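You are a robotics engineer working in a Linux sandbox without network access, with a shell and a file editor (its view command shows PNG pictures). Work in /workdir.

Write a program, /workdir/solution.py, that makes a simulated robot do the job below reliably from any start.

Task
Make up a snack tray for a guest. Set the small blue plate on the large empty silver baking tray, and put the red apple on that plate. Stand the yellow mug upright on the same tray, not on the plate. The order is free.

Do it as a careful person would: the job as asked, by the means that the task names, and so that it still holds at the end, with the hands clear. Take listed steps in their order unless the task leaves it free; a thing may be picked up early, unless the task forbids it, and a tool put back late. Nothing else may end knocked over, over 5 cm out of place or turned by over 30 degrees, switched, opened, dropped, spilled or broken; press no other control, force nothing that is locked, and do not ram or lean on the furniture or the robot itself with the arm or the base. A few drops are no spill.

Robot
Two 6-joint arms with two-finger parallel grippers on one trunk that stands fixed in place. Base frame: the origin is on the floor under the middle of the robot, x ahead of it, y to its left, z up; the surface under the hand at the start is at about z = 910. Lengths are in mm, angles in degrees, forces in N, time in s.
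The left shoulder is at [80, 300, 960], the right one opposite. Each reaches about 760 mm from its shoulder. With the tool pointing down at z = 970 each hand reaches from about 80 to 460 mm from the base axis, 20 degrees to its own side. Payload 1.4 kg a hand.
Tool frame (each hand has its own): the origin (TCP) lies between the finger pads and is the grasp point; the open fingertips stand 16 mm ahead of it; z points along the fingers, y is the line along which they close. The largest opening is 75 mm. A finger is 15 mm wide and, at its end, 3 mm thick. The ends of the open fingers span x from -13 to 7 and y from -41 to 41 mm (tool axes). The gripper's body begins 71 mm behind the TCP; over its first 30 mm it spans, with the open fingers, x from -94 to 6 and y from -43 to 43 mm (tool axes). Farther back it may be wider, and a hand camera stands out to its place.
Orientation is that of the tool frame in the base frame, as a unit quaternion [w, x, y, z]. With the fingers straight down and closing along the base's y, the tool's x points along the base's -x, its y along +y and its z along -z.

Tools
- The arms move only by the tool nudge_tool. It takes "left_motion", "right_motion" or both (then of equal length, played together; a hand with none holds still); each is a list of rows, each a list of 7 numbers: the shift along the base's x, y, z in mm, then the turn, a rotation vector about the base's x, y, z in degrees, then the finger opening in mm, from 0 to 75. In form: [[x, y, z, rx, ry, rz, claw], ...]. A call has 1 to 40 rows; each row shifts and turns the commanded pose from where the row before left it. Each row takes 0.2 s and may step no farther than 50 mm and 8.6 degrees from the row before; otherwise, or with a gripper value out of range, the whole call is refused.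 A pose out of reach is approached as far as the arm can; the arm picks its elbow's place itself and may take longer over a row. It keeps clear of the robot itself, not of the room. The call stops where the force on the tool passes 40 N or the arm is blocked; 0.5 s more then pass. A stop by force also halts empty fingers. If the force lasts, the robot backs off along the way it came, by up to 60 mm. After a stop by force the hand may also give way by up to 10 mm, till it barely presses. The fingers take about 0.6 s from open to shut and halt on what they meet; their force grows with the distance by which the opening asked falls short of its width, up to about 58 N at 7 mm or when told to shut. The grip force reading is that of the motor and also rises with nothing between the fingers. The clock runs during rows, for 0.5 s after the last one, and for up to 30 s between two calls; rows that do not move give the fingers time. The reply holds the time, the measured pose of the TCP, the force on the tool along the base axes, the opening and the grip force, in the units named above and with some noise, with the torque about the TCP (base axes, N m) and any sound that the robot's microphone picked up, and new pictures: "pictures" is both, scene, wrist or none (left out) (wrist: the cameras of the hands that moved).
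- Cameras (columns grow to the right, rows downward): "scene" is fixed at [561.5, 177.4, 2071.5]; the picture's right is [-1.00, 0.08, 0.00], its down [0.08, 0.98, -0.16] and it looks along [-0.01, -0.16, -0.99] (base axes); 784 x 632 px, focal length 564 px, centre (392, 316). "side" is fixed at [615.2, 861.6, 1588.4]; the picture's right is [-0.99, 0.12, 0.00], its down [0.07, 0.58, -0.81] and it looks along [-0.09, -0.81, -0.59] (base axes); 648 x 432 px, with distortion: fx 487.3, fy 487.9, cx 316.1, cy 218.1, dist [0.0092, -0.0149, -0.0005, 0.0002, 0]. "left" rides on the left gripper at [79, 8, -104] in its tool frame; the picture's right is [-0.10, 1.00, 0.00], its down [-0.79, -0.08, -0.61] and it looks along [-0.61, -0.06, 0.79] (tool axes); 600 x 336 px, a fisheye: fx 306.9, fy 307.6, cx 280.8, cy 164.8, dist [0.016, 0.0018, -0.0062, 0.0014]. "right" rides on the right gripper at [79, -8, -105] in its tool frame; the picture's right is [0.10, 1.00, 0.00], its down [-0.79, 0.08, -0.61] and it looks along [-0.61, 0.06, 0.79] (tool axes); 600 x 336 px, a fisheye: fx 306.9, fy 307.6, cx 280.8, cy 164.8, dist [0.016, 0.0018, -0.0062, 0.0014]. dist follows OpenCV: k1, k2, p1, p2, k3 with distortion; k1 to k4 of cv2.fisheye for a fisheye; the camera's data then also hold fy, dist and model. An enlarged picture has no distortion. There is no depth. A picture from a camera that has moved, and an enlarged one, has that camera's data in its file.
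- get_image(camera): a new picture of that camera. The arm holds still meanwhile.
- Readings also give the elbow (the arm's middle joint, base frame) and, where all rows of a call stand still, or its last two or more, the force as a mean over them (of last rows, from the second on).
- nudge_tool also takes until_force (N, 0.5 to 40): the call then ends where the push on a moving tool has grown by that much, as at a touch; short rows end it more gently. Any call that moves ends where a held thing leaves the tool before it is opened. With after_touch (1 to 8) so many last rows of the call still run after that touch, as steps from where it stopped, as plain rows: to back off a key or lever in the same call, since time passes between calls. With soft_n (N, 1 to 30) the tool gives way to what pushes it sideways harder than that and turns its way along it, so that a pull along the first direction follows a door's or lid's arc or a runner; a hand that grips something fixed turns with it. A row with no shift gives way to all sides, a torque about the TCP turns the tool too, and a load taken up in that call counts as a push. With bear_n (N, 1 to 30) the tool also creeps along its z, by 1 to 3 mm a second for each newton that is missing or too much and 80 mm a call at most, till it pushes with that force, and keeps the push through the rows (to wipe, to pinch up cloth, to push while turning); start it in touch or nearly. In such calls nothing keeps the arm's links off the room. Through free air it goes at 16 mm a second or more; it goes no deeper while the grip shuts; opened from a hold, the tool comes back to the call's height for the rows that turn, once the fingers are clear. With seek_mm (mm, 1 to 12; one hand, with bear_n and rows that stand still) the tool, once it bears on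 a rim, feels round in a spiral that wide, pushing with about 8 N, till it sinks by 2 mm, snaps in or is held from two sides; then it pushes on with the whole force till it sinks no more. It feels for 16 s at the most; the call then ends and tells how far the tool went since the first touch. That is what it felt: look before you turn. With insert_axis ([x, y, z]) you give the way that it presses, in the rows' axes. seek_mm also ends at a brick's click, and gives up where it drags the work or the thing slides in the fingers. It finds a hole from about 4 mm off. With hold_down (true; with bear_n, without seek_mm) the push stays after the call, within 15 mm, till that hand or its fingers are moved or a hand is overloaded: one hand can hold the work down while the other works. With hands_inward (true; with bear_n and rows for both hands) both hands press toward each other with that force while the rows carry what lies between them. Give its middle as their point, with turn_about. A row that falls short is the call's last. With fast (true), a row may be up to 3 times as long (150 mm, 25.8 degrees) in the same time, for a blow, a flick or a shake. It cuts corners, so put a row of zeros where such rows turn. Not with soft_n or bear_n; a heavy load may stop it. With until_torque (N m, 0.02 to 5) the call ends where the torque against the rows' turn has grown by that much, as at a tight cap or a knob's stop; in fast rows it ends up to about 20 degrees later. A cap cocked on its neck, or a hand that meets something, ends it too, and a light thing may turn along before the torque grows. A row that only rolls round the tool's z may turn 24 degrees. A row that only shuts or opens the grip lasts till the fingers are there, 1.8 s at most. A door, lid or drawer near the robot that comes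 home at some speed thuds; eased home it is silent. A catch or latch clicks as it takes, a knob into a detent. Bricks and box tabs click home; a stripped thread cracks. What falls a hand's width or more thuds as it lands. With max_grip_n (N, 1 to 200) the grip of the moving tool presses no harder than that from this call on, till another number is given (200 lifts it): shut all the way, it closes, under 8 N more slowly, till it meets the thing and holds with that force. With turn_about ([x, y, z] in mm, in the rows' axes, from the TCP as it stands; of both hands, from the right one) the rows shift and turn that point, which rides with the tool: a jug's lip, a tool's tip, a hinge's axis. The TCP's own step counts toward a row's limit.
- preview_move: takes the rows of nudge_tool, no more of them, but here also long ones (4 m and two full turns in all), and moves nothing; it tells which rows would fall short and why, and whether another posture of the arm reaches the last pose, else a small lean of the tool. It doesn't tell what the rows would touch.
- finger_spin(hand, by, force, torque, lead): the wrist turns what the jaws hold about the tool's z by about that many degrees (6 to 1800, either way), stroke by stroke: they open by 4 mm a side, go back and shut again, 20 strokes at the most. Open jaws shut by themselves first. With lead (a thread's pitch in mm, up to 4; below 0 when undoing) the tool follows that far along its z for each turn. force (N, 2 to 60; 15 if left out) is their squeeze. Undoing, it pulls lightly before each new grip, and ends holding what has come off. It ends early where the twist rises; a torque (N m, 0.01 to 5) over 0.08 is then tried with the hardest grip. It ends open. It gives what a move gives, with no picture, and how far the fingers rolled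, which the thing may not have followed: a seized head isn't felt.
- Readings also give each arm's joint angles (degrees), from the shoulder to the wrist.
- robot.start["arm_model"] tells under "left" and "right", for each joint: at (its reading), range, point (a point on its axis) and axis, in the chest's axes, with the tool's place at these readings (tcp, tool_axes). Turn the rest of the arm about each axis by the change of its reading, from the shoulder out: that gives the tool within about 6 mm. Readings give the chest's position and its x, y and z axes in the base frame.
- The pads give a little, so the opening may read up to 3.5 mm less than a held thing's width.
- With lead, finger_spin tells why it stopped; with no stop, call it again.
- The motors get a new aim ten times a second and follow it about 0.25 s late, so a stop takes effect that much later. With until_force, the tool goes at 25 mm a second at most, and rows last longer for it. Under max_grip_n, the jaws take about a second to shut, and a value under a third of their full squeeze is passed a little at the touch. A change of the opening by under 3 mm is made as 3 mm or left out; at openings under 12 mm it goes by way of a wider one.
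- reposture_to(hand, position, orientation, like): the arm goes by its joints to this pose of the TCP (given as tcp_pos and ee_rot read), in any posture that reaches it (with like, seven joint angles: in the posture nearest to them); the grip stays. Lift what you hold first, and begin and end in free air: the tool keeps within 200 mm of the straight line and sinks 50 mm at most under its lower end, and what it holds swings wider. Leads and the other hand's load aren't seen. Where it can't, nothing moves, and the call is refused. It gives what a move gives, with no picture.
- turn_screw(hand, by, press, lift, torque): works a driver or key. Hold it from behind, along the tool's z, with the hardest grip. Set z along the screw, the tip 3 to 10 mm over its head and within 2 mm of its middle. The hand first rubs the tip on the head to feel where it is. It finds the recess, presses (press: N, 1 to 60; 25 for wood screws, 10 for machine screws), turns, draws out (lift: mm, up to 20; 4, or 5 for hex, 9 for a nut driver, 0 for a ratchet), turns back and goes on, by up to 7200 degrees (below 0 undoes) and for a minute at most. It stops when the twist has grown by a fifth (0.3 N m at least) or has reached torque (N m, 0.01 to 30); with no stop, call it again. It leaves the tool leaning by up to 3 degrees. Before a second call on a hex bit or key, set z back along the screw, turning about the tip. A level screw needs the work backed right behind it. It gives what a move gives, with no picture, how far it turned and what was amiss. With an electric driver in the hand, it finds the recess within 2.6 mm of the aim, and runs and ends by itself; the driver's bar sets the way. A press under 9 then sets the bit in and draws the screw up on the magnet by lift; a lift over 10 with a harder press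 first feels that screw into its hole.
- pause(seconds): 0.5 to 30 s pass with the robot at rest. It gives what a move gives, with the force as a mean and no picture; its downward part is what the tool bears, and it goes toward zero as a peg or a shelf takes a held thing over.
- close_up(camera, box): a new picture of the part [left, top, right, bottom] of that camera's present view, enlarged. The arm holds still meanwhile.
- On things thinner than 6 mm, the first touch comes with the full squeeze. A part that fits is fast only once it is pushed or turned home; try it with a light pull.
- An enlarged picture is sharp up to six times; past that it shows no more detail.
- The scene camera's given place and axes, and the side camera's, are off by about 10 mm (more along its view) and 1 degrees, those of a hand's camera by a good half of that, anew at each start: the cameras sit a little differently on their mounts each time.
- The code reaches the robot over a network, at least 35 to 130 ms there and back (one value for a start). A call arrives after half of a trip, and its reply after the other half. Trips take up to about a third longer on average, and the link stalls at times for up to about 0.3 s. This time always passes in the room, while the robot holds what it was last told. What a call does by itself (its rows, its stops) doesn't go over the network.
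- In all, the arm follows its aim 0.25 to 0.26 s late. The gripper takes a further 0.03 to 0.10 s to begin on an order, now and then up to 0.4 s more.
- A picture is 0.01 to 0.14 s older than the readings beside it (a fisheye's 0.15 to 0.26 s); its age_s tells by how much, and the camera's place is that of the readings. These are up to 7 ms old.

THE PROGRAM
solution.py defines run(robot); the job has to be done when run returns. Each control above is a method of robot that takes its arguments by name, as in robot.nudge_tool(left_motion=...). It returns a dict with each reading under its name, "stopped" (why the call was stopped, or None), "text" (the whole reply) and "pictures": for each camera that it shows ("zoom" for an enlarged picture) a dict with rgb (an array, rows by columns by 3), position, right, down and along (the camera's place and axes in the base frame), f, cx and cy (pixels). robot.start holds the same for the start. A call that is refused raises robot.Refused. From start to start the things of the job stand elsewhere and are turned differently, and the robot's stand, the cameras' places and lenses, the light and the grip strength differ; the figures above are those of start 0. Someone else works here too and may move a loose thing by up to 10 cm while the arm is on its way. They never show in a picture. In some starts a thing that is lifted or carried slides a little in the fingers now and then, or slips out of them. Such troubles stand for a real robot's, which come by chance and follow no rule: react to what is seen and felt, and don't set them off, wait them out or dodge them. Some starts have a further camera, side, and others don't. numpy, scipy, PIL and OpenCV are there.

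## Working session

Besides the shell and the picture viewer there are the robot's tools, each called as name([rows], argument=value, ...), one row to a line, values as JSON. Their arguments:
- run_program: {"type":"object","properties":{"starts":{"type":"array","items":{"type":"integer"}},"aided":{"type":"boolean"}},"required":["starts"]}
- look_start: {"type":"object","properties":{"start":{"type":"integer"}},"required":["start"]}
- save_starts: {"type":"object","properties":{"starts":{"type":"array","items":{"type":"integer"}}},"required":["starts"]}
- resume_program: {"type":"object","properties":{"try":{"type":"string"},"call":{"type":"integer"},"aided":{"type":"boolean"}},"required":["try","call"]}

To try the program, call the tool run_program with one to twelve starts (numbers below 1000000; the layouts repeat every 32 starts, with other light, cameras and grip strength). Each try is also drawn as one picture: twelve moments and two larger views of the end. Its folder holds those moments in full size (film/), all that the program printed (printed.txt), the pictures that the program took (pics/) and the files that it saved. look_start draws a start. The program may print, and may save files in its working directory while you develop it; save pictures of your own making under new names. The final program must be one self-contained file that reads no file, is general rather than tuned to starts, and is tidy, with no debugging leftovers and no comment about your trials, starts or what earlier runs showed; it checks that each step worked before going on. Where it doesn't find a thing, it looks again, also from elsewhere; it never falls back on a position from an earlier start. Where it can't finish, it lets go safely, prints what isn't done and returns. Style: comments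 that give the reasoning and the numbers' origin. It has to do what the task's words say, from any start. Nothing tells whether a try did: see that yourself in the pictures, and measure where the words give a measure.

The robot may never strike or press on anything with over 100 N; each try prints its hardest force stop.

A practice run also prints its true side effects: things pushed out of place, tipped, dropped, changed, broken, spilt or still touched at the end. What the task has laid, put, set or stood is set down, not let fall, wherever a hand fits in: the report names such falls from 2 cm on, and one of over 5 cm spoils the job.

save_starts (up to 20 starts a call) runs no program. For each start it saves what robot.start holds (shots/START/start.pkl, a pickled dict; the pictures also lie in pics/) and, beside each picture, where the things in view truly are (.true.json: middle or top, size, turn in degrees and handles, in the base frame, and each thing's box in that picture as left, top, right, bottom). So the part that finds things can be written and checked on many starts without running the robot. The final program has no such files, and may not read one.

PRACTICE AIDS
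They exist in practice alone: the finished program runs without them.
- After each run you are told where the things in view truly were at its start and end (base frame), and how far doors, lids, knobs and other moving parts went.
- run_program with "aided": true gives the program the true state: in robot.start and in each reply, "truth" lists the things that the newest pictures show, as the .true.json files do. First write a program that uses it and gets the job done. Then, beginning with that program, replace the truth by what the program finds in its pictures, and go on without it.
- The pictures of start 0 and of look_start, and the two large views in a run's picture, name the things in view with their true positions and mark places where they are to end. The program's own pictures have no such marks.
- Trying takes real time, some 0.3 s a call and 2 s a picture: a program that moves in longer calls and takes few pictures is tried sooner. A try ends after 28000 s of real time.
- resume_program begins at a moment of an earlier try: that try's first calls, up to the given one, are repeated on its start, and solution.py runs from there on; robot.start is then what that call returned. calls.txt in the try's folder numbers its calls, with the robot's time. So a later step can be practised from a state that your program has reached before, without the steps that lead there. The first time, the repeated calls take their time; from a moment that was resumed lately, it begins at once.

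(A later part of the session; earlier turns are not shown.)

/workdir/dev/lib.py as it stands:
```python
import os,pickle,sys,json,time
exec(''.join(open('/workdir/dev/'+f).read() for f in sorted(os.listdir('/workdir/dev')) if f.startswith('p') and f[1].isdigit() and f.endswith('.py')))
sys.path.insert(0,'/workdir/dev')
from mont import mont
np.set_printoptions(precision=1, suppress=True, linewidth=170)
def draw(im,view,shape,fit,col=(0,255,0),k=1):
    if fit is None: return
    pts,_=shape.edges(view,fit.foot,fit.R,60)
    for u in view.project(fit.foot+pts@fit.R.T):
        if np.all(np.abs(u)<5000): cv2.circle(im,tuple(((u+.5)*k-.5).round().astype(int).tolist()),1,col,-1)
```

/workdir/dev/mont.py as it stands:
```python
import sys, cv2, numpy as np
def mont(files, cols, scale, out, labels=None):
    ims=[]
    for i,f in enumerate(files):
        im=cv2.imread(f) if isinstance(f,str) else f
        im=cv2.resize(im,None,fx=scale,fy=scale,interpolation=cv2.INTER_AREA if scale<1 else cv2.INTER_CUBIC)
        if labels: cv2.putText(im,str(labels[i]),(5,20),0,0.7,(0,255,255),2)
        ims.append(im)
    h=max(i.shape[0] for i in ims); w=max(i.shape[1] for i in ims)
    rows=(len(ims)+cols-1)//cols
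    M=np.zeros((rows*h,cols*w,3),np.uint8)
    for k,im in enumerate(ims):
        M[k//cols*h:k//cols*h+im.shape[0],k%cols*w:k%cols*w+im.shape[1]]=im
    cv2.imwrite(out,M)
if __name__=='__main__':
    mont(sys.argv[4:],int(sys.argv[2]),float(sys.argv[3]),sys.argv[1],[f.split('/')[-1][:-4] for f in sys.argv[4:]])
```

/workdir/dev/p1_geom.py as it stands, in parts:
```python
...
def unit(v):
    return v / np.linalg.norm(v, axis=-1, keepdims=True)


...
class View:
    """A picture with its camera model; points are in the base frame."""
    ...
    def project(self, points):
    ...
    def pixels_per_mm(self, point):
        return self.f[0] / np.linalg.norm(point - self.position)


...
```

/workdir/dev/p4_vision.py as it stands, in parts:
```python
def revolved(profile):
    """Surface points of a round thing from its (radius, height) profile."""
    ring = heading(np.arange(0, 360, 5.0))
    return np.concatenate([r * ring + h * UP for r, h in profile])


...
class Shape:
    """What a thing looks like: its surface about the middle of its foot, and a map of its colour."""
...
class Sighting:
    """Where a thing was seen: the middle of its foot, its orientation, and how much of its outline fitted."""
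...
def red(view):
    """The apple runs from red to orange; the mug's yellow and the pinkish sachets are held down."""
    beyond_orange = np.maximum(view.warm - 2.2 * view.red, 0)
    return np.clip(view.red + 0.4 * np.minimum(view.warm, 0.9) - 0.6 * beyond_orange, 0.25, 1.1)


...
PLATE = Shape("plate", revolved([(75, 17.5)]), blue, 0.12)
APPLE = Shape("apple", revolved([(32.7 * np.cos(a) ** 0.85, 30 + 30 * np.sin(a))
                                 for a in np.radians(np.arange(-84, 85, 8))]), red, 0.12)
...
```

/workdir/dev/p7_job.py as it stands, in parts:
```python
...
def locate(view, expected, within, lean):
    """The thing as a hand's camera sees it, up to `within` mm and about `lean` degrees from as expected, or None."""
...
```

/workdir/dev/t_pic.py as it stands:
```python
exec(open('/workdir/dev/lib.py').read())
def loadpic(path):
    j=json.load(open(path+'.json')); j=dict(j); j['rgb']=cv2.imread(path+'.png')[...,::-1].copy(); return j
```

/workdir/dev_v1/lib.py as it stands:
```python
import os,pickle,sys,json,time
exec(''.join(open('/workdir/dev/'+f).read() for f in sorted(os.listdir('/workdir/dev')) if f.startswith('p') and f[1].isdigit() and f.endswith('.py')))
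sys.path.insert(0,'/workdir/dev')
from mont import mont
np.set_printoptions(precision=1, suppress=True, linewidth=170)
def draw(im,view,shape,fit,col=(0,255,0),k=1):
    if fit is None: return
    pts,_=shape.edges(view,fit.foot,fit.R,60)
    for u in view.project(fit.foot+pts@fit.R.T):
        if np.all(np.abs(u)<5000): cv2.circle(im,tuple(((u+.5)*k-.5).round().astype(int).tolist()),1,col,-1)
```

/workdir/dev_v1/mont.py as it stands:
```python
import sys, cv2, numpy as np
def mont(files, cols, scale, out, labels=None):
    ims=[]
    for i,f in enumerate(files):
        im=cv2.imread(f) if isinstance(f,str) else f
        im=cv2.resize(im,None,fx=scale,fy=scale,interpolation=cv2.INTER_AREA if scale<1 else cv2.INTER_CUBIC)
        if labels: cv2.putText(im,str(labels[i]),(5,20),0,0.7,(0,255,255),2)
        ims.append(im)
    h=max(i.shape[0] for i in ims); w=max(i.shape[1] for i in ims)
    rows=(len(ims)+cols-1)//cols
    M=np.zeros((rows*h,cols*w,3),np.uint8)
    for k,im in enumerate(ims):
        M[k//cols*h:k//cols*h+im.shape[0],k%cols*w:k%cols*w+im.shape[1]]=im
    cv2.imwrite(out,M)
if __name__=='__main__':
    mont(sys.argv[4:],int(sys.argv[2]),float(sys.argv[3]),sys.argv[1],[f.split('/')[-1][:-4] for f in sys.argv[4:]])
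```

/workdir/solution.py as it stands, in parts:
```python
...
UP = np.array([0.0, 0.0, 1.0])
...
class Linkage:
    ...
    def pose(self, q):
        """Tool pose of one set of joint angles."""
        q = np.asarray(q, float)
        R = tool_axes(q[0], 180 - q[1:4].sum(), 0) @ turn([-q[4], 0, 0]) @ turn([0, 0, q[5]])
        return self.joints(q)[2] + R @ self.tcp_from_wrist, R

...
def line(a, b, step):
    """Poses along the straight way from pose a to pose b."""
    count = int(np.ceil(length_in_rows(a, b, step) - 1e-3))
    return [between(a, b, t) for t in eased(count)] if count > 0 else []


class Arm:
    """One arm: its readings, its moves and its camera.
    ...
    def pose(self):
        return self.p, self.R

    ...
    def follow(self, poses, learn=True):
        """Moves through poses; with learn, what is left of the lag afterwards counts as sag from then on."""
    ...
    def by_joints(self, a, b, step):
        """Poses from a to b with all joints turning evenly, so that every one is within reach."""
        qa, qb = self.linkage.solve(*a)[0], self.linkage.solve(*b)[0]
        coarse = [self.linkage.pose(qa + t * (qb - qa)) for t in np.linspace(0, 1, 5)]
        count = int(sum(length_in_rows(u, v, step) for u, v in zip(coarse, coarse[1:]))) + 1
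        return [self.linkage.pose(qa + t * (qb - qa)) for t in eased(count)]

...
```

resume_program(try="009_start2", call=52, aided=true)

```text
start 2: the program ran to its end; ended at 80 s after 12 calls; force stops 0; side effects: none; picture: runs/012_start2/film.png
truly, at the start (base frame, mm): small plate middle [571.0, -424.0, 934.0], turned -117.0 degrees; baking tray middle [580.0, 20.0, 919.0], turned -180.0 degrees; eating apple middle [713.0, 282.0, 940.0], turned 2.0 degrees; mug middle [458.0, 321.0, 956.0], turned -90.0 degrees; granite worktop saver middle [580.0, -400.0, 917.0], turned -178.0 degrees; crockery cupboard left door middle [394.0, 262.0, 498.0], turned to 0.0 degrees (shut 0.0, open 100.0); sink cupboard left door middle [132.0, -612.0, 498.0], turned to 0.0 degrees (shut 0.0, open 84.0)
truly, at the end (base frame, mm): small plate middle [606.0, 42.0, 924.0], turned -72.0 degrees; baking tray middle [580.0, 20.0, 919.0], turned -180.0 degrees; eating apple middle [713.0, 282.0, 940.0], turned 2.0 degrees; mug middle [458.0, 321.0, 956.0], turned -90.0 degrees; granite worktop saver middle [580.0, -400.0, 917.0], turned -178.0 degrees
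truly, parts that move: crockery cupboard left door turns from 0 (shut) to 100 (open) degrees: 0 at the start, 0 to 0 on the way, 0 at the end; sink cupboard left door turns from 0 (shut) to 84 (open) degrees: 0 at the start, 0 to 0 on the way, 0 at the end
73.0 [ 477.5  -47.7 1009.9] [([606.0, 42.0, 924.0], -72.0, 0)]
74.3 [ 482.6 -126.7 1024.4] [([606.0, 42.0, 924.0], -72.0, 0)]
75.7 [ 448.6 -240.4 1037.5] [([606.0, 42.0, 924.0], -72.0, 0)]
77.1 [ 369.4 -335.8 1048.9] [([606.0, 42.0, 924.0], -72.0, 0)]
78.5 [ 281.1 -383.9 1060.1] [([606.0, 42.0, 924.0], -72.0, 0)]
79.9 [ 221.1 -396.7 1065.4] [([606.0, 42.0, 924.0], -72.0, 0)]
```

```bash
cd /workdir; cat dev/p[0-6]_*.py > solution.py; cat >> solution.py <<'E'
def run(robot):
    import pickle
    st = pickle.load(open('/workdir/shots/2/start.pkl','rb'))
    for k in ("arm_model","chest position"): robot.start.setdefault(k, st[k])
    arm = Arm(robot, "right"); arm.opening=20
    print(arm.p)
    goal = arm.linkage.pose([-30, -35, 112, 70, 0, 0])
    path = line(arm.pose,(arm.p+40*UP,arm.R),35)
    path += arm.by_joints(path[-1], goal, 45)
    arm.follow(path)
    r = robot.get_image(camera="scene")
    print(arm.reply["time_s"], arm.p, [(t["centre"], t["yaw"], t["tilt"]) for t in r["truth"] if t["name"] == "small plate"])
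E
```

```text
(no output)
```

resume_program(try="009_start2", call=52, aided=true)

```text
start 2: the program ran to its end; ended at 76 s after 2 calls; force stops 0; side effects: none; picture: runs/013_start2/film.png
truly, at the start (base frame, mm): small plate middle [571.0, -424.0, 934.0], turned -117.0 degrees; baking tray middle [580.0, 20.0, 919.0], turned -180.0 degrees; eating apple middle [713.0, 282.0, 940.0], turned 2.0 degrees; mug middle [458.0, 321.0, 956.0], turned -90.0 degrees; granite worktop saver middle [580.0, -400.0, 917.0], turned -178.0 degrees; crockery cupboard left door middle [394.0, 262.0, 498.0], turned to 0.0 degrees (shut 0.0, open 100.0); sink cupboard left door middle [132.0, -612.0, 498.0], turned to 0.0 degrees (shut 0.0, open 84.0)
truly, at the end (base frame, mm): small plate middle [606.0, 42.0, 924.0], turned -72.0 degrees; baking tray middle [580.0, 20.0, 919.0], turned -180.0 degrees; eating apple middle [713.0, 282.0, 940.0], turned 2.0 degrees; mug middle [458.0, 321.0, 956.0], turned -90.0 degrees; granite worktop saver middle [580.0, -400.0, 917.0], turned -178.0 degrees
truly, parts that move: crockery cupboard left door turns from 0 (shut) to 100 (open) degrees: 0 at the start, 0 to 0 on the way, 0 at the end; sink cupboard left door turns from 0 (shut) to 84 (open) degrees: 0 at the start, 0 to 0 on the way, 0 at the end
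[478.  -28.1 970.3]
75.8 [ 219.4 -397.4 1065.6] [([606.0, 42.0, 924.0], -72.0, 0)]
```

```bash
cd /workdir; cat dev/p[0-6]_*.py > solution.py; cat >> solution.py <<'E'
def run(robot):
    import pickle
    st = pickle.load(open('/workdir/shots/2/start.pkl','rb'))
    for k in ("arm_model","chest position"): robot.start.setdefault(k, st[k])
    arm = Arm(robot, "right"); arm.opening=20
    print(arm.p)
    goal = arm.linkage.pose([-30, -35, 112, 70, 0, 0])
    path = arm.by_joints(arm.pose, goal, 45)
    print(len(path), np.array([p for p,R in path]).round()[:6].tolist())
    arm.follow(path)
    r = robot.get_image(camera="scene")
    print(arm.reply["time_s"], arm.p, [(t["centre"], t["yaw"], t["tilt"]) for t in r["truth"] if t["name"] == "small plate"])
E
python3 dev/mont.py view/a.png 2 1 runs/009_start2/film/04_75s.png runs/009_start2/film/03_54s.png
```

```text
(no output)
```

resume_program(try="009_start2", call=52, aided=true)

```text
start 2: the program ran to its end; ended at 76 s after 2 calls; force stops 0; side effects: none; picture: runs/014_start2/film.png
truly, at the start (base frame, mm): small plate middle [571.0, -424.0, 934.0], turned -117.0 degrees; baking tray middle [580.0, 20.0, 919.0], turned -180.0 degrees; eating apple middle [713.0, 282.0, 940.0], turned 2.0 degrees; mug middle [458.0, 321.0, 956.0], turned -90.0 degrees; granite worktop saver middle [580.0, -400.0, 917.0], turned -178.0 degrees; crockery cupboard left door middle [394.0, 262.0, 498.0], turned to 0.0 degrees (shut 0.0, open 100.0); sink cupboard left door middle [132.0, -612.0, 498.0], turned to 0.0 degrees (shut 0.0, open 84.0)
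truly, at the end (base frame, mm): small plate middle [515.0, 8.0, 924.0], turned -72.0 degrees; baking tray middle [580.0, 20.0, 919.0], turned -180.0 degrees; eating apple middle [713.0, 282.0, 940.0], turned 2.0 degrees; mug middle [458.0, 321.0, 956.0], turned -90.0 degrees; granite worktop saver middle [580.0, -400.0, 917.0], turned -178.0 degrees
truly, parts that move: crockery cupboard left door turns from 0 (shut) to 100 (open) degrees: 0 at the start, 0 to 0 on the way, 0 at the end; sink cupboard left door turns from 0 (shut) to 84 (open) degrees: 0 at the start, 0 to 0 on the way, 0 at the end
[478.  -28.1 970.3]
16 [[482.0, -44.0, 973.0], [485.0, -65.0, 978.0], [488.0, -93.0, 983.0], [487.0, -125.0, 990.0], [483.0, -161.0, 997.0], [473.0, -200.0, 1005.0]]
75.4 [ 219.6 -397.1 1065.5] [([515.0, 8.0, 924.0], -72.0, 0)]
```

```bash
cd /workdir; cat > /tmp/t2.py <<'E'
exec(open('/workdir/dev/t_pic.py').read())
import glob
def entries(shape):
    for d in sorted(glob.glob('/workdir/runs/*/log.pkl')):
        if '004_' in d: continue
        try: L=pickle.load(open(d,'rb'))
        except Exception: continue
        for e in L:
            if isinstance(e,dict) and e.get('shape')==shape and 'args' in e: yield d.split('/')[-2],e
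def view_of(e):
    v=View(e['pic']); v.position,v.axes,v.hidden=e['position'],e['axes'],e['hidden'].copy(); return v
E
cp /tmp/t2.py dev/t_log.py
cat > /tmp/t3.py <<'E'
exec(open('/workdir/dev/t_log.py').read())
ims=[];lab=[]
for d,e in entries('apple'):
    if e['args'][0]<50 or e['res'] is None: continue
    v=view_of(e); f=Sighting(APPLE,*e['res'])
    c=v.project(f.foot+APPLE.middle); s=int(60*v.pixels_per_mm(f.foot+APPLE.middle))
    im=v.rgb[...,::-1].copy(); col=cv2.cvtColor(((red(v)-.25)/.85*255).astype(np.uint8),cv2.COLOR_GRAY2BGR)
    draw(col,v,APPLE,f)
    M=np.array([[100/s,0,100-c[0]*100/s],[0,100/s,100-c[1]*100/s]])
    ims.append(np.vstack([cv2.warpAffine(i,M,(200,200)) for i in (im,col)])); lab.append(d[2:].replace('start','')+f" {e['n']} {f.matched:.2f}")
mont(ims,8,1,'/workdir/view/a.png',lab)
E
python3 /tmp/t3.py
```

```text
Traceback (most recent call last):
  File "/tmp/t3.py", line 4, in <module>
    if e['args'][0]<50 or e['res'] is None: continue
                          ~^^^^^^^
KeyError: 'res'
```

View /workdir/view/a.png

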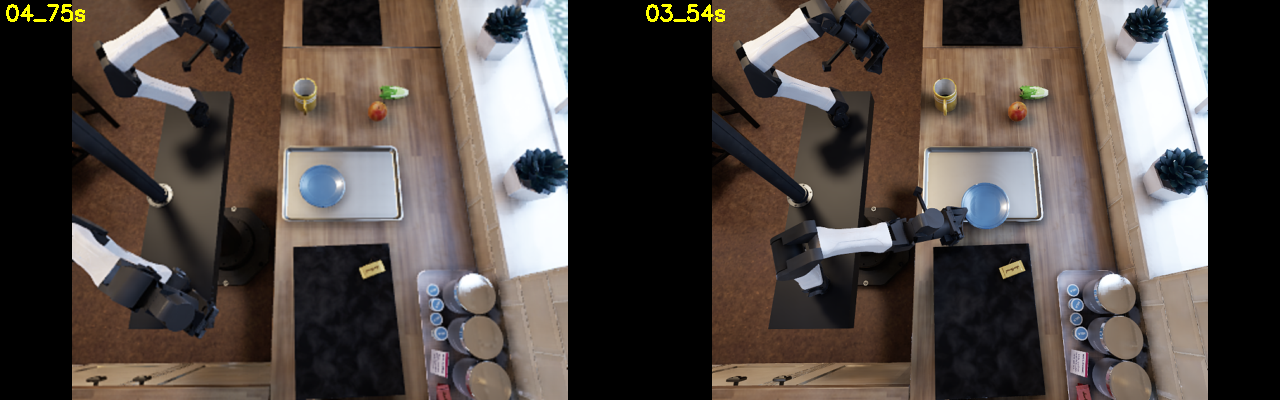

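```bash
cd /workdir; python3 - <<'E'
import pickle,glob
for d in sorted(glob.glob('runs/*/log.pkl')):
    L=pickle.load(open(d,'rb'))
    print(d,len(L),list(L[0].keys()) if L and isinstance(L[0],dict) else type(L))
E
```

```text
runs/003_start0/log.pkl 7 ['stopped', 'text', 'time_s', 'left_tcp_pos', 'left_ee_rot', 'left_contact_force', 'left_torque', 'left_gripper_width', 'left_finger_force', 'left_joint angles', 'left_elbow', 'right_tcp_pos', 'right_ee_rot', 'right_contact_force', 'right_torque', 'right_gripper_width', 'right_finger_force', 'right_joint angles', 'right_elbow', 'right hand out of reach, approached as far as the arm can', "right joints allow a turn about the tool's z of", 'chest position', 'chest axes', 'truth', 'pictures', 'tag', 'side', 'cp', 'cR']
runs/004_start2/log.pkl 33 ['tag', 'side', 'p', 'R', 'aim', 'width', 'pictures', 'truth', 'q']
runs/004_start4/log.pkl 33 ['tag', 'side', 'p', 'R', 'aim', 'width', 'pictures', 'truth', 'q']
runs/004_start8/log.pkl 33 ['tag', 'side', 'p', 'R', 'aim', 'width', 'pictures', 'truth', 'q']
runs/006_start0/log.pkl 17 ['n', 'shape', 'pic', 'position', 'axes', 'p', 'R', 'width', 'foot', 'footR', 'args', 'kw', 'truth']
runs/007_start1/log.pkl 18 ['n', 'shape', 'pic', 'position', 'axes', 'p', 'R', 'width', 'foot', 'footR', 'args', 'kw', 'truth']
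runs/007_start2/log.pkl 17 ['n', 'shape', 'pic', 'position', 'axes', 'p', 'R', 'width', 'foot', 'footR', 'args', 'kw', 'truth']
runs/007_start3/log.pkl 17 ['n', 'shape', 'pic', 'position', 'axes', 'p', 'R', 'width', 'foot', 'footR', 'args', 'kw', 'truth']
runs/007_start4/log.pkl 17 ['n', 'shape', 'pic', 'position', 'axes', 'p', 'R', 'width', 'foot', 'footR', 'args', 'kw', 'truth']
runs/007_start5/log.pkl 17 ['n', 'shape', 'pic', 'position', 'axes', 'p', 'R', 'width', 'foot', 'footR', 'args', 'kw', 'truth']
runs/007_start6/log.pkl 20 ['n', 'shape', 'pic', 'position', 'axes', 'p', 'R', 'width', 'foot', 'footR', 'args', 'kw', 'truth']
runs/007_start7/log.pkl 19 ['n', 'shape', 'pic', 'position', 'axes', 'p', 'R', 'width', 'foot', 'footR', 'args', 'kw', 'truth']
runs/007_start8/log.pkl 17 ['n', 'shape', 'pic', 'position', 'axes', 'p', 'R', 'width', 'foot', 'footR', 'args', 'kw', 'truth']
runs/009_start1/log.pkl 30 ['n', 'shape', 'pic', 'position', 'axes', 'hidden', 'p', 'R', 'width', 'opening', 'foot', 'footR', 'args', 'truth', 'res']
runs/009_start14/log.pkl 39 ['n', 'shape', 'pic', 'position', 'axes', 'hidden', 'p', 'R', 'width', 'opening', 'foot', 'footR', 'args', 'truth', 'res']
runs/009_start16/log.pkl 27 ['n', 'shape', 'pic', 'position', 'axes', 'hidden', 'p', 'R', 'width', 'opening', 'foot', 'footR', 'args', 'truth', 'res']
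runs/009_start2/log.pkl 30 ['n', 'shape', 'pic', 'position', 'axes', 'hidden', 'p', 'R', 'width', 'opening', 'foot', 'footR', 'args', 'truth', 'res']
runs/009_start21/log.pkl 28 ['n', 'shape', 'pic', 'position', 'axes', 'hidden', 'p', 'R', 'width', 'opening', 'foot', 'footR', 'args', 'truth', 'res']
runs/009_start4/log.pkl 27 ['n', 'shape', 'pic', 'position', 'axes', 'hidden', 'p', 'R', 'width', 'opening', 'foot', 'footR', 'args', 'truth', 'res']
runs/009_start6/log.pkl 25 ['n', 'shape', 'pic', 'position', 'axes', 'hidden', 'p', 'R', 'width', 'opening', 'foot', 'footR', 'args', 'truth', 'res']
runs/009_start9/log.pkl 28 ['n', 'shape', 'pic', 'position', 'axes', 'hidden', 'p', 'R', 'width', 'opening', 'foot', 'footR', 'args', 'truth', 'res']
```

```bash
cd /workdir; sed -i "s/and 'args' in e: yield/and 'res' in e: yield/" dev/t_log.py
cat > /tmp/t3.py <<'E'
exec(open('/workdir/dev/t_log.py').read())
ims=[];lab=[]
for d,e in entries('apple'):
    if e['res'] is None: continue
    if not(e['args'][0]>50 or e['res'][2]<0.72): continue
    v=view_of(e); f=Sighting(APPLE,*e['res'])
    c=v.project(f.foot+APPLE.middle); s=int(55*v.pixels_per_mm(f.foot+APPLE.middle))
    im=v.rgb[...,::-1].copy(); col=cv2.cvtColor(((red(v)-.25)/.85*255).astype(np.uint8),cv2.COLOR_GRAY2BGR)
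    draw(col,v,APPLE,f)
    M=np.array([[100/s,0,100-c[0]*100/s],[0,100/s,100-c[1]*100/s]])
    ims.append(np.vstack([cv2.warpAffine(i,M,(200,200)) for i in (im,col)])); lab.append(d[2:].replace('start','')+f" {e['n']} {f.matched:.2f}")
mont(ims,8,1,'/workdir/view/a.png',lab)
E
python3 /tmp/t3.py
```

```text
(no output)
```

View /workdir/view/a.png

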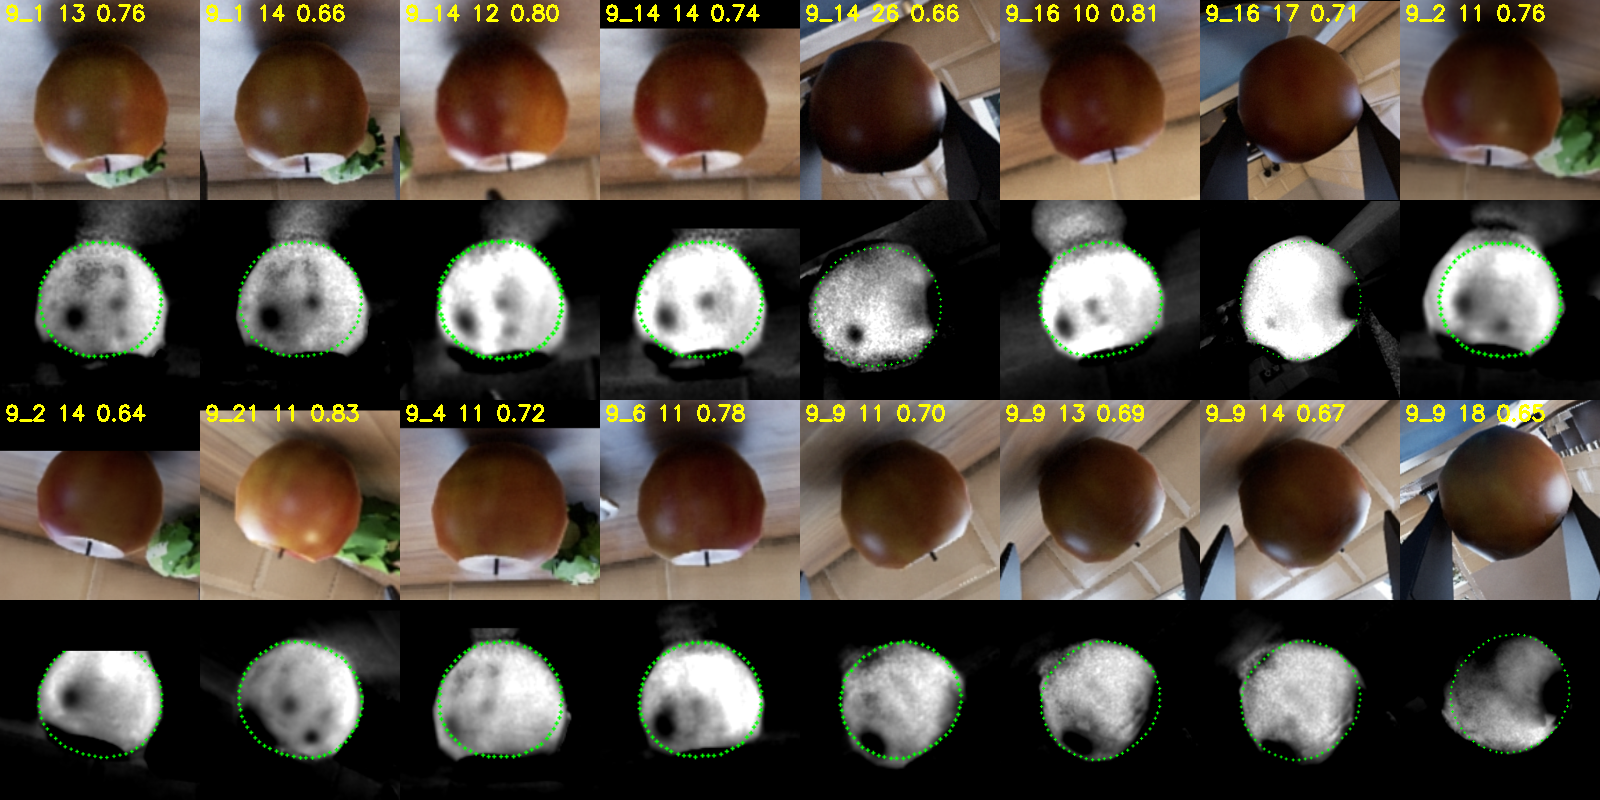

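```bash
cd /workdir; cat > /tmp/t3.py <<'E'
exec(open('/workdir/dev/t_log.py').read())
ims=[];lab=[]
prev=None
for d,e in entries('apple'):
    if e['res'] is None: continue
    if e['opening']==0 and prev is not None and prev[1]['opening']>0:
        d0,e0=prev
        v=view_of(e0); f=Sighting(APPLE,*e0['res'])
        side=unit(np.cross(UP,f.foot-v.position))
        a,h=np.meshgrid(np.arange(-40,40,.2),np.arange(70,-10,-.2))
        px=v.project(f.foot+a[...,None]*side+h[...,None]*UP).astype(np.float32)
        im=cv2.remap(v.rgb[...,::-1].copy(),px[...,0],px[...,1],cv2.INTER_CUBIC)
        im=(255*(im/255.)**.6).astype(np.uint8)
        for k in range(0,400,50): im[k,::4]=(0,255,0); im[::4,k]=(0,255,0)
        dd=v.position-f.foot-30*UP
        ims.append(im); lab.append(d[4:]+f" el{np.degrees(np.arcsin(unit(dd)[2])):.0f} d{np.linalg.norm(dd):.0f}")
    prev=(d,e)
mont(ims,4,1,'/workdir/view/a.png',lab)
E
python3 /tmp/t3.py
```

```text
(no output)
```

View /workdir/view/a.png

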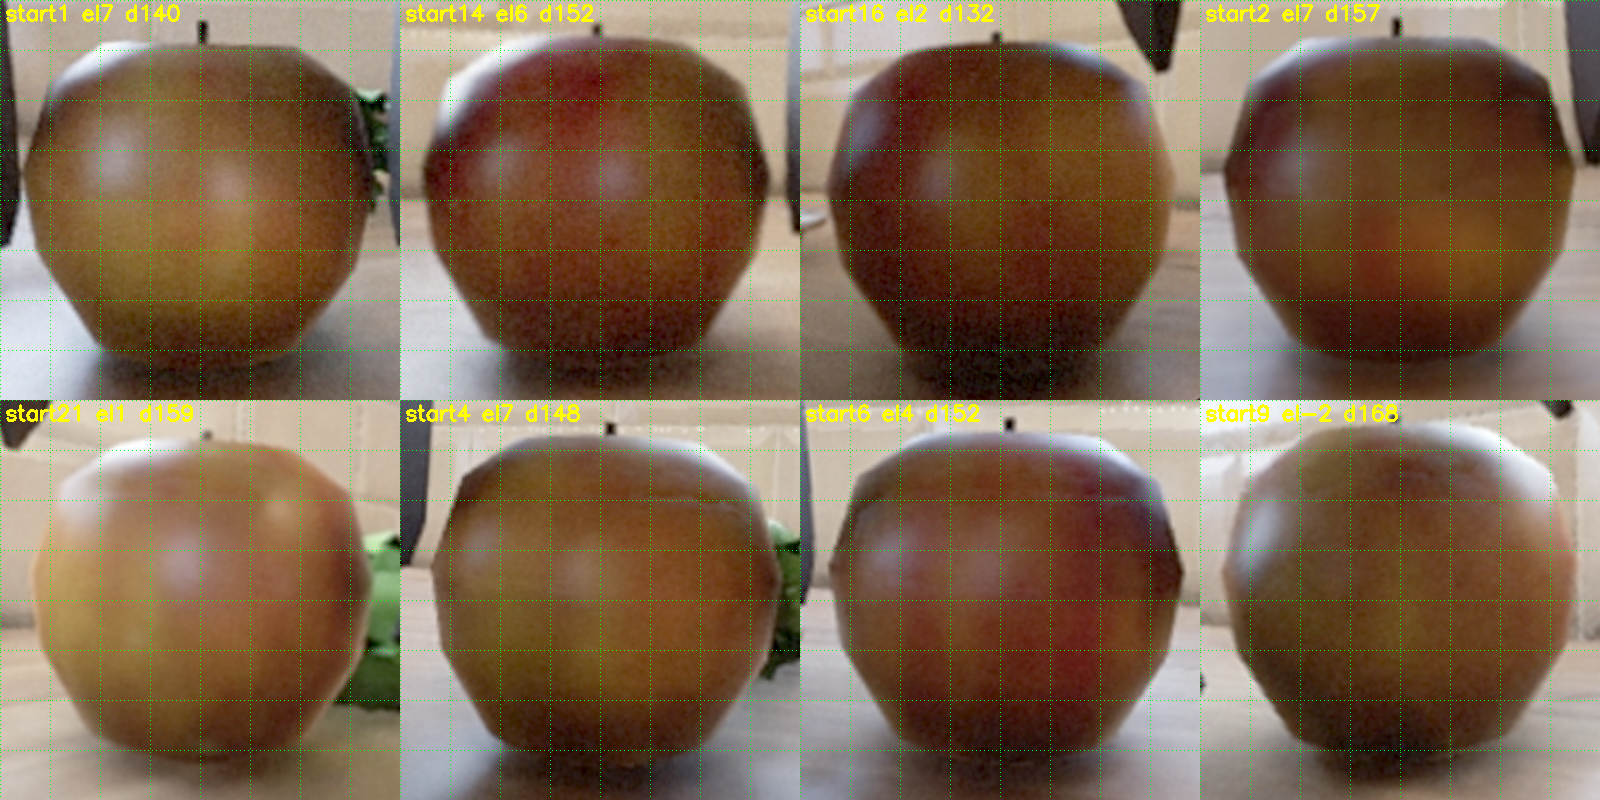

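```bash
cd /workdir; cat > /tmp/t3.py <<'E'
exec(open('/workdir/dev/t_log.py').read())
E=[(d,e,view_of(e)) for d,e in entries('apple')]
def test(name,shape):
    print('==',name); prev=None; out={}
    for d,e,v in E:
        exp=Sighting(shape,e['foot'],e['footR']); r=locate(v,exp,*e['args'])
        t=np.array(e['truth']['eating apple']['centre'])-30*UP
        out.setdefault(d,[]).append((e['opening']==0,e['args'][0],None if r is None else r.foot-t,None if r is None else e['R'].T@(r.foot+r.R@shape.middle-e['p']),0 if r is None else r.matched))
    for d,L in out.items():
        free=[x for x in L if not x[0]]; last=free[-1][2]
        print(d[4:],' '.join('None' if x[2] is None else f"{(x[2]-last).round().astype(int)}{x[4]:.2f}" for x in free[:-1]),'| last',last.round(),f'{free[-1][4]:.2f}','| held',' '.join('None' if x[3] is None else f"{x[3].round().astype(int)}{x[4]:.2f}" for x in L if x[0]))
test('old',APPLE)
prof=[(19,0),(29.3,17),(32.7,34),(28.5,51),(19,59.5)]
A2=Shape('apple',revolved(prof),red,0.12); APPLE=A2
test('new',A2)
class S3(Shape):
    def edges(s,view,foot,R,count=90):
        p,n=Shape.edges(s,view,foot,R,count); k=(p[:,2]<52); return p[k],n[k]
APPLE=S3('apple',revolved(prof),red,0.12); test('notop',APPLE)
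E
python3 /tmp/t3.py
```

```text
== old
start1 [17  0 -3]0.76 [13  0 -1]0.66 [ 6  1 -1]0.82 | last [ 2.  8. 20.] 0.88 | held [-3  0 -1]0.87 [-3 -1 -1]0.91 [-2 -2 -2]0.75 [-11  -1   6]0.84
start14 [13 -7 -9]0.80 [ 12  -2 -10]0.74 [ 6 -2 -5]0.88 [ 1 -2 -2]0.86 | last [ 5.  4. -4.] 0.86 | held [2 1 4]0.88 [2 1 5]0.94 [ 3 -1  5]0.92 [2 0 4]1.00 [-2 -2  8]0.95 [-3  0 11]0.66 [-30 -22  41]0.77 [-34 -22  47]0.78 [ 1 -1  5]0.81 [-3 -2  9]0.94
start16 [ 6 -6 -2]0.81 [ 3 -2  1]0.90 [ 1 -1 -1]0.79 | last [-1. -3. 15.] 0.83 | held [ 8  0 12]0.96 [ 8  1 13]0.90 [ 5  2 15]0.71 [ 6  2 15]0.90
start2 [22  9 -4]0.76 [5 2 1]0.81 [ 0 -3  6]0.64 [ 3 -3  2]0.76 [ 3 -3  0]0.97 | last [5. 2. 5.] 0.89 | held [ 0 -1  6]0.92 [ 1 -2  4]0.89 [ 1 -3  5]0.77 [-6 -2 10]0.87
start21 [ 1 -5  1]0.83 [ 0 -2  1]0.81 [-1 -2  1]0.79 | last [3. 4. 5.] 0.74 | held [ 8  0 11]0.96 [ 7 -1 15]0.96 [ 5 -1 18]0.89 [ 1 -5 22]0.73
start4 [15 -5 -8]0.72 [ 4  1 -3]0.83 [ 3  0 -1]0.98 | last [ 4. -5. -1.] 0.91 | held [0 0 5]0.95 [-1 -1  9]0.83 [0 0 7]0.73 [-2 -2  6]0.93
start6 [ 4 -5  0]0.78 [ 9 -6 -3]0.78 [ 3 -1 -1]0.93 | last [ 5. -1.  7.] 0.80 | held [ 2 -1  7]0.89 [ 5 -1  6]0.83 [ 1 -1  8]0.91
start9 [ 8 -1  0]0.70 [-1  2  4]0.72 [-5  5  4]0.69 | last [ 1. -8. 24.] 0.67 | held [ 5 -1  9]0.91 [5 0 7]0.84 [-2  3 15]0.65
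== new
start1 [21  4 -7]0.67 [-3 -4  7]0.69 [ 4  2 -1]0.79 | last [ 8. 10. 20.] 0.79 | held [-10   0   7]0.88 [-11  -1   8]0.88 [-13   0  11]0.76 [-16  -2  13]0.74
start14 [-2 -9 -2]0.72 [-1 -5 -5]0.77 [ 8 -1 -7]0.77 [-1 -3 -2]0.76 | last [13.  6. -5.] 0.77 | held [-4  1 14]0.80 [-4  1 14]0.83 [-3 -2 14]0.82 [-4  0 14]0.83 [-9 -2 19]0.72 [-2  0 16]0.70 [-9  2 26]0.71 [-38 -20  50]0.66 [-5 -1 14]0.81 [-10  -5  18]0.82
start16 [ 7 -5 -2]0.72 [ 3 -1  3]0.78 [ 1 -1  1]0.70 | last [ 2. -5. 13.] 0.69 | held [ 5  1 19]0.95 [ 4  1 20]0.92 [ 3  2 21]0.93 [ 3  2 22]0.93
start2 [-6 -3  5]0.67 [6 4 1]0.82 [ 2 -1 -6]0.61 [-3 -4  6]0.73 [ 3 -2  1]0.73 | last [11.  2.  4.] 0.63 | held [-6  0 16]0.78 [-6 -3 14]0.77 [-6 -1 14]0.81 [-12  -3  20]0.75
start21 [ 5 -2  0]0.77 [2 0 0]0.80 [1 0 0]0.78 | last [4. 6. 6.] 0.74 | held [ 5 -2 17]0.96 [ 4 -2 19]0.87 [ 1 -1 24]0.65 [ 4 -4  4]0.54
start4 [-1  1  2]0.76 [-2  2  0]0.74 [ 3  0 -2]0.77 | last [ 9. -6. -1.] 0.78 | held [-6 -1 14]0.75 [-5 -3 13]0.77 [-5  0 12]0.75 [-7 -4 13]0.79
start6 [-2 -3  4]0.72 [-6 -3  4]0.71 [ 1 -1  0]0.83 | last [11. -2.  6.] 0.76 | held [-5 -1 16]0.77 [-2  1 16]0.86 [-4 -1 15]0.77
start9 [ 2 -4 -3]0.69 [-15   6   1]0.61 [-18   8   0]0.69 | last [ 18. -13.  26.] 0.70 | held [ 2  0 15]0.91 [ 1  1 16]0.94 [-1  2 17]0.55
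== notop
start1 [ 5 -6  3]0.92 [ 3 -2  4]0.94 [1 0 1]0.91 | last [ 2.  7. 24.] 0.93 | held [-4  1 -7]1.00 [-4  1 -8]1.00 [-7  2 -4]0.96 [ -6   1 -10]0.80
start14 [ 6 -6 -5]0.94 [ 4 -3 -5]0.94 [ 3 -2 -3]0.94 [ 1 -2 -2]0.92 | last [ 3.  2. -0.] 0.88 | held [ 3  1 -8]1.00 [ 3  1 -7]1.00 [ 3  1 -6]1.00 [ 3  1 -7]1.00 [  3   0 -15]0.96 [-2  0 14]0.64 [-7  5  9]0.72 [-34 -20  43]0.66 [-23   0  65]0.80 [-3 -3  1]0.82
start16 [ 7 -8 -2]1.00 [ 4 -2  3]0.94 [ 1 -1  1]0.88 | last [-3. -0. 17.] 0.88 | held [ 5  2 15]0.98 [ 5  2 17]0.89 [ 4  2 19]0.93 [ 3  2 19]0.93
start2 [ 6 -3 -1]0.92 [5 0 1]0.95 [ 5 -3 -1]0.98 [ 7 -4  0]0.98 [ 6 -3 -1]0.97 | last [-1.  1. 11.] 0.90 | held [ 1  1 -5]0.97 [-1  1  1]0.94 [-3  0  7]1.00 [  0   2 -15]0.93
start21 [ 3 -4  0]0.89 [ 2 -1  1]0.92 [ 0 -1  1]0.91 | last [2. 3. 7.] 0.89 | held [ 6 -2 13]0.98 [ 6 -2 14]0.98 [ 5 -2 13]0.75 [ 4 -4  6]0.63
start4 [ 5 -1 -1]0.98 [ 0  1 -1]0.95 [ 2  0 -1]0.94 | last [ 3. -4.  3.] 0.94 | held [-2 -2  4]0.95 [-3 -2  9]0.85 [-1  0  1]0.89 [-5 -4  6]0.77
start6 [ 7 -6 -1]1.00 [ 3 -6 -1]0.98 [ 1 -1  0]0.89 | last [ 1.  1. 11.] 0.83 | held [ 2  0 -1]1.00 [1 1 7]0.97 [2 0 0]0.97
start9 [ 9 -3 -1]0.88 [ 3 -2  2]0.71 [ 4 -1  0]0.83 | last [-10.  -1.  29.] 0.74 | held [ 3  1 13]0.94 [ 1  1 16]0.91 None
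```

```bash
cd /workdir; cat > /tmp/t3.py <<'E'
exec(open('/workdir/dev/t_log.py').read())
ims=[];lab=[]
for d,e in entries('plate'):
    if e['args'][0]<100: continue
    v=view_of(e); im=v.rgb[...,::-1].copy(); im=(255*(im/255.)**.7).astype(np.uint8)
    im[v.hidden>0]=im[v.hidden>0]//2+np.array([0,0,40],np.uint8)
    t=np.array(e['truth']['small plate']['centre'])-10*UP
    draw(im,v,PLATE,Sighting(PLATE,e['foot'],e['footR']),(0,255,255))
    s='None'
    if e['res'] is not None:
        f=Sighting(PLATE,*e['res']); draw(im,v,PLATE,f); s=f"{(f.foot-t).round().astype(int)} m{f.matched:.2f} v{f.visible:.2f}"
    ims.append(im); lab.append(d[9:]+f" {e['n']} e{(e['foot']-t).round().astype(int)} "+s)
print(len(ims))
mont(ims[:20],4,.8,'/workdir/view/a.png',lab[:20]); mont(ims[20:],4,.8,'/workdir/view/b.png',lab[20:])
E
python3 /tmp/t3.py
```

```text
36
```

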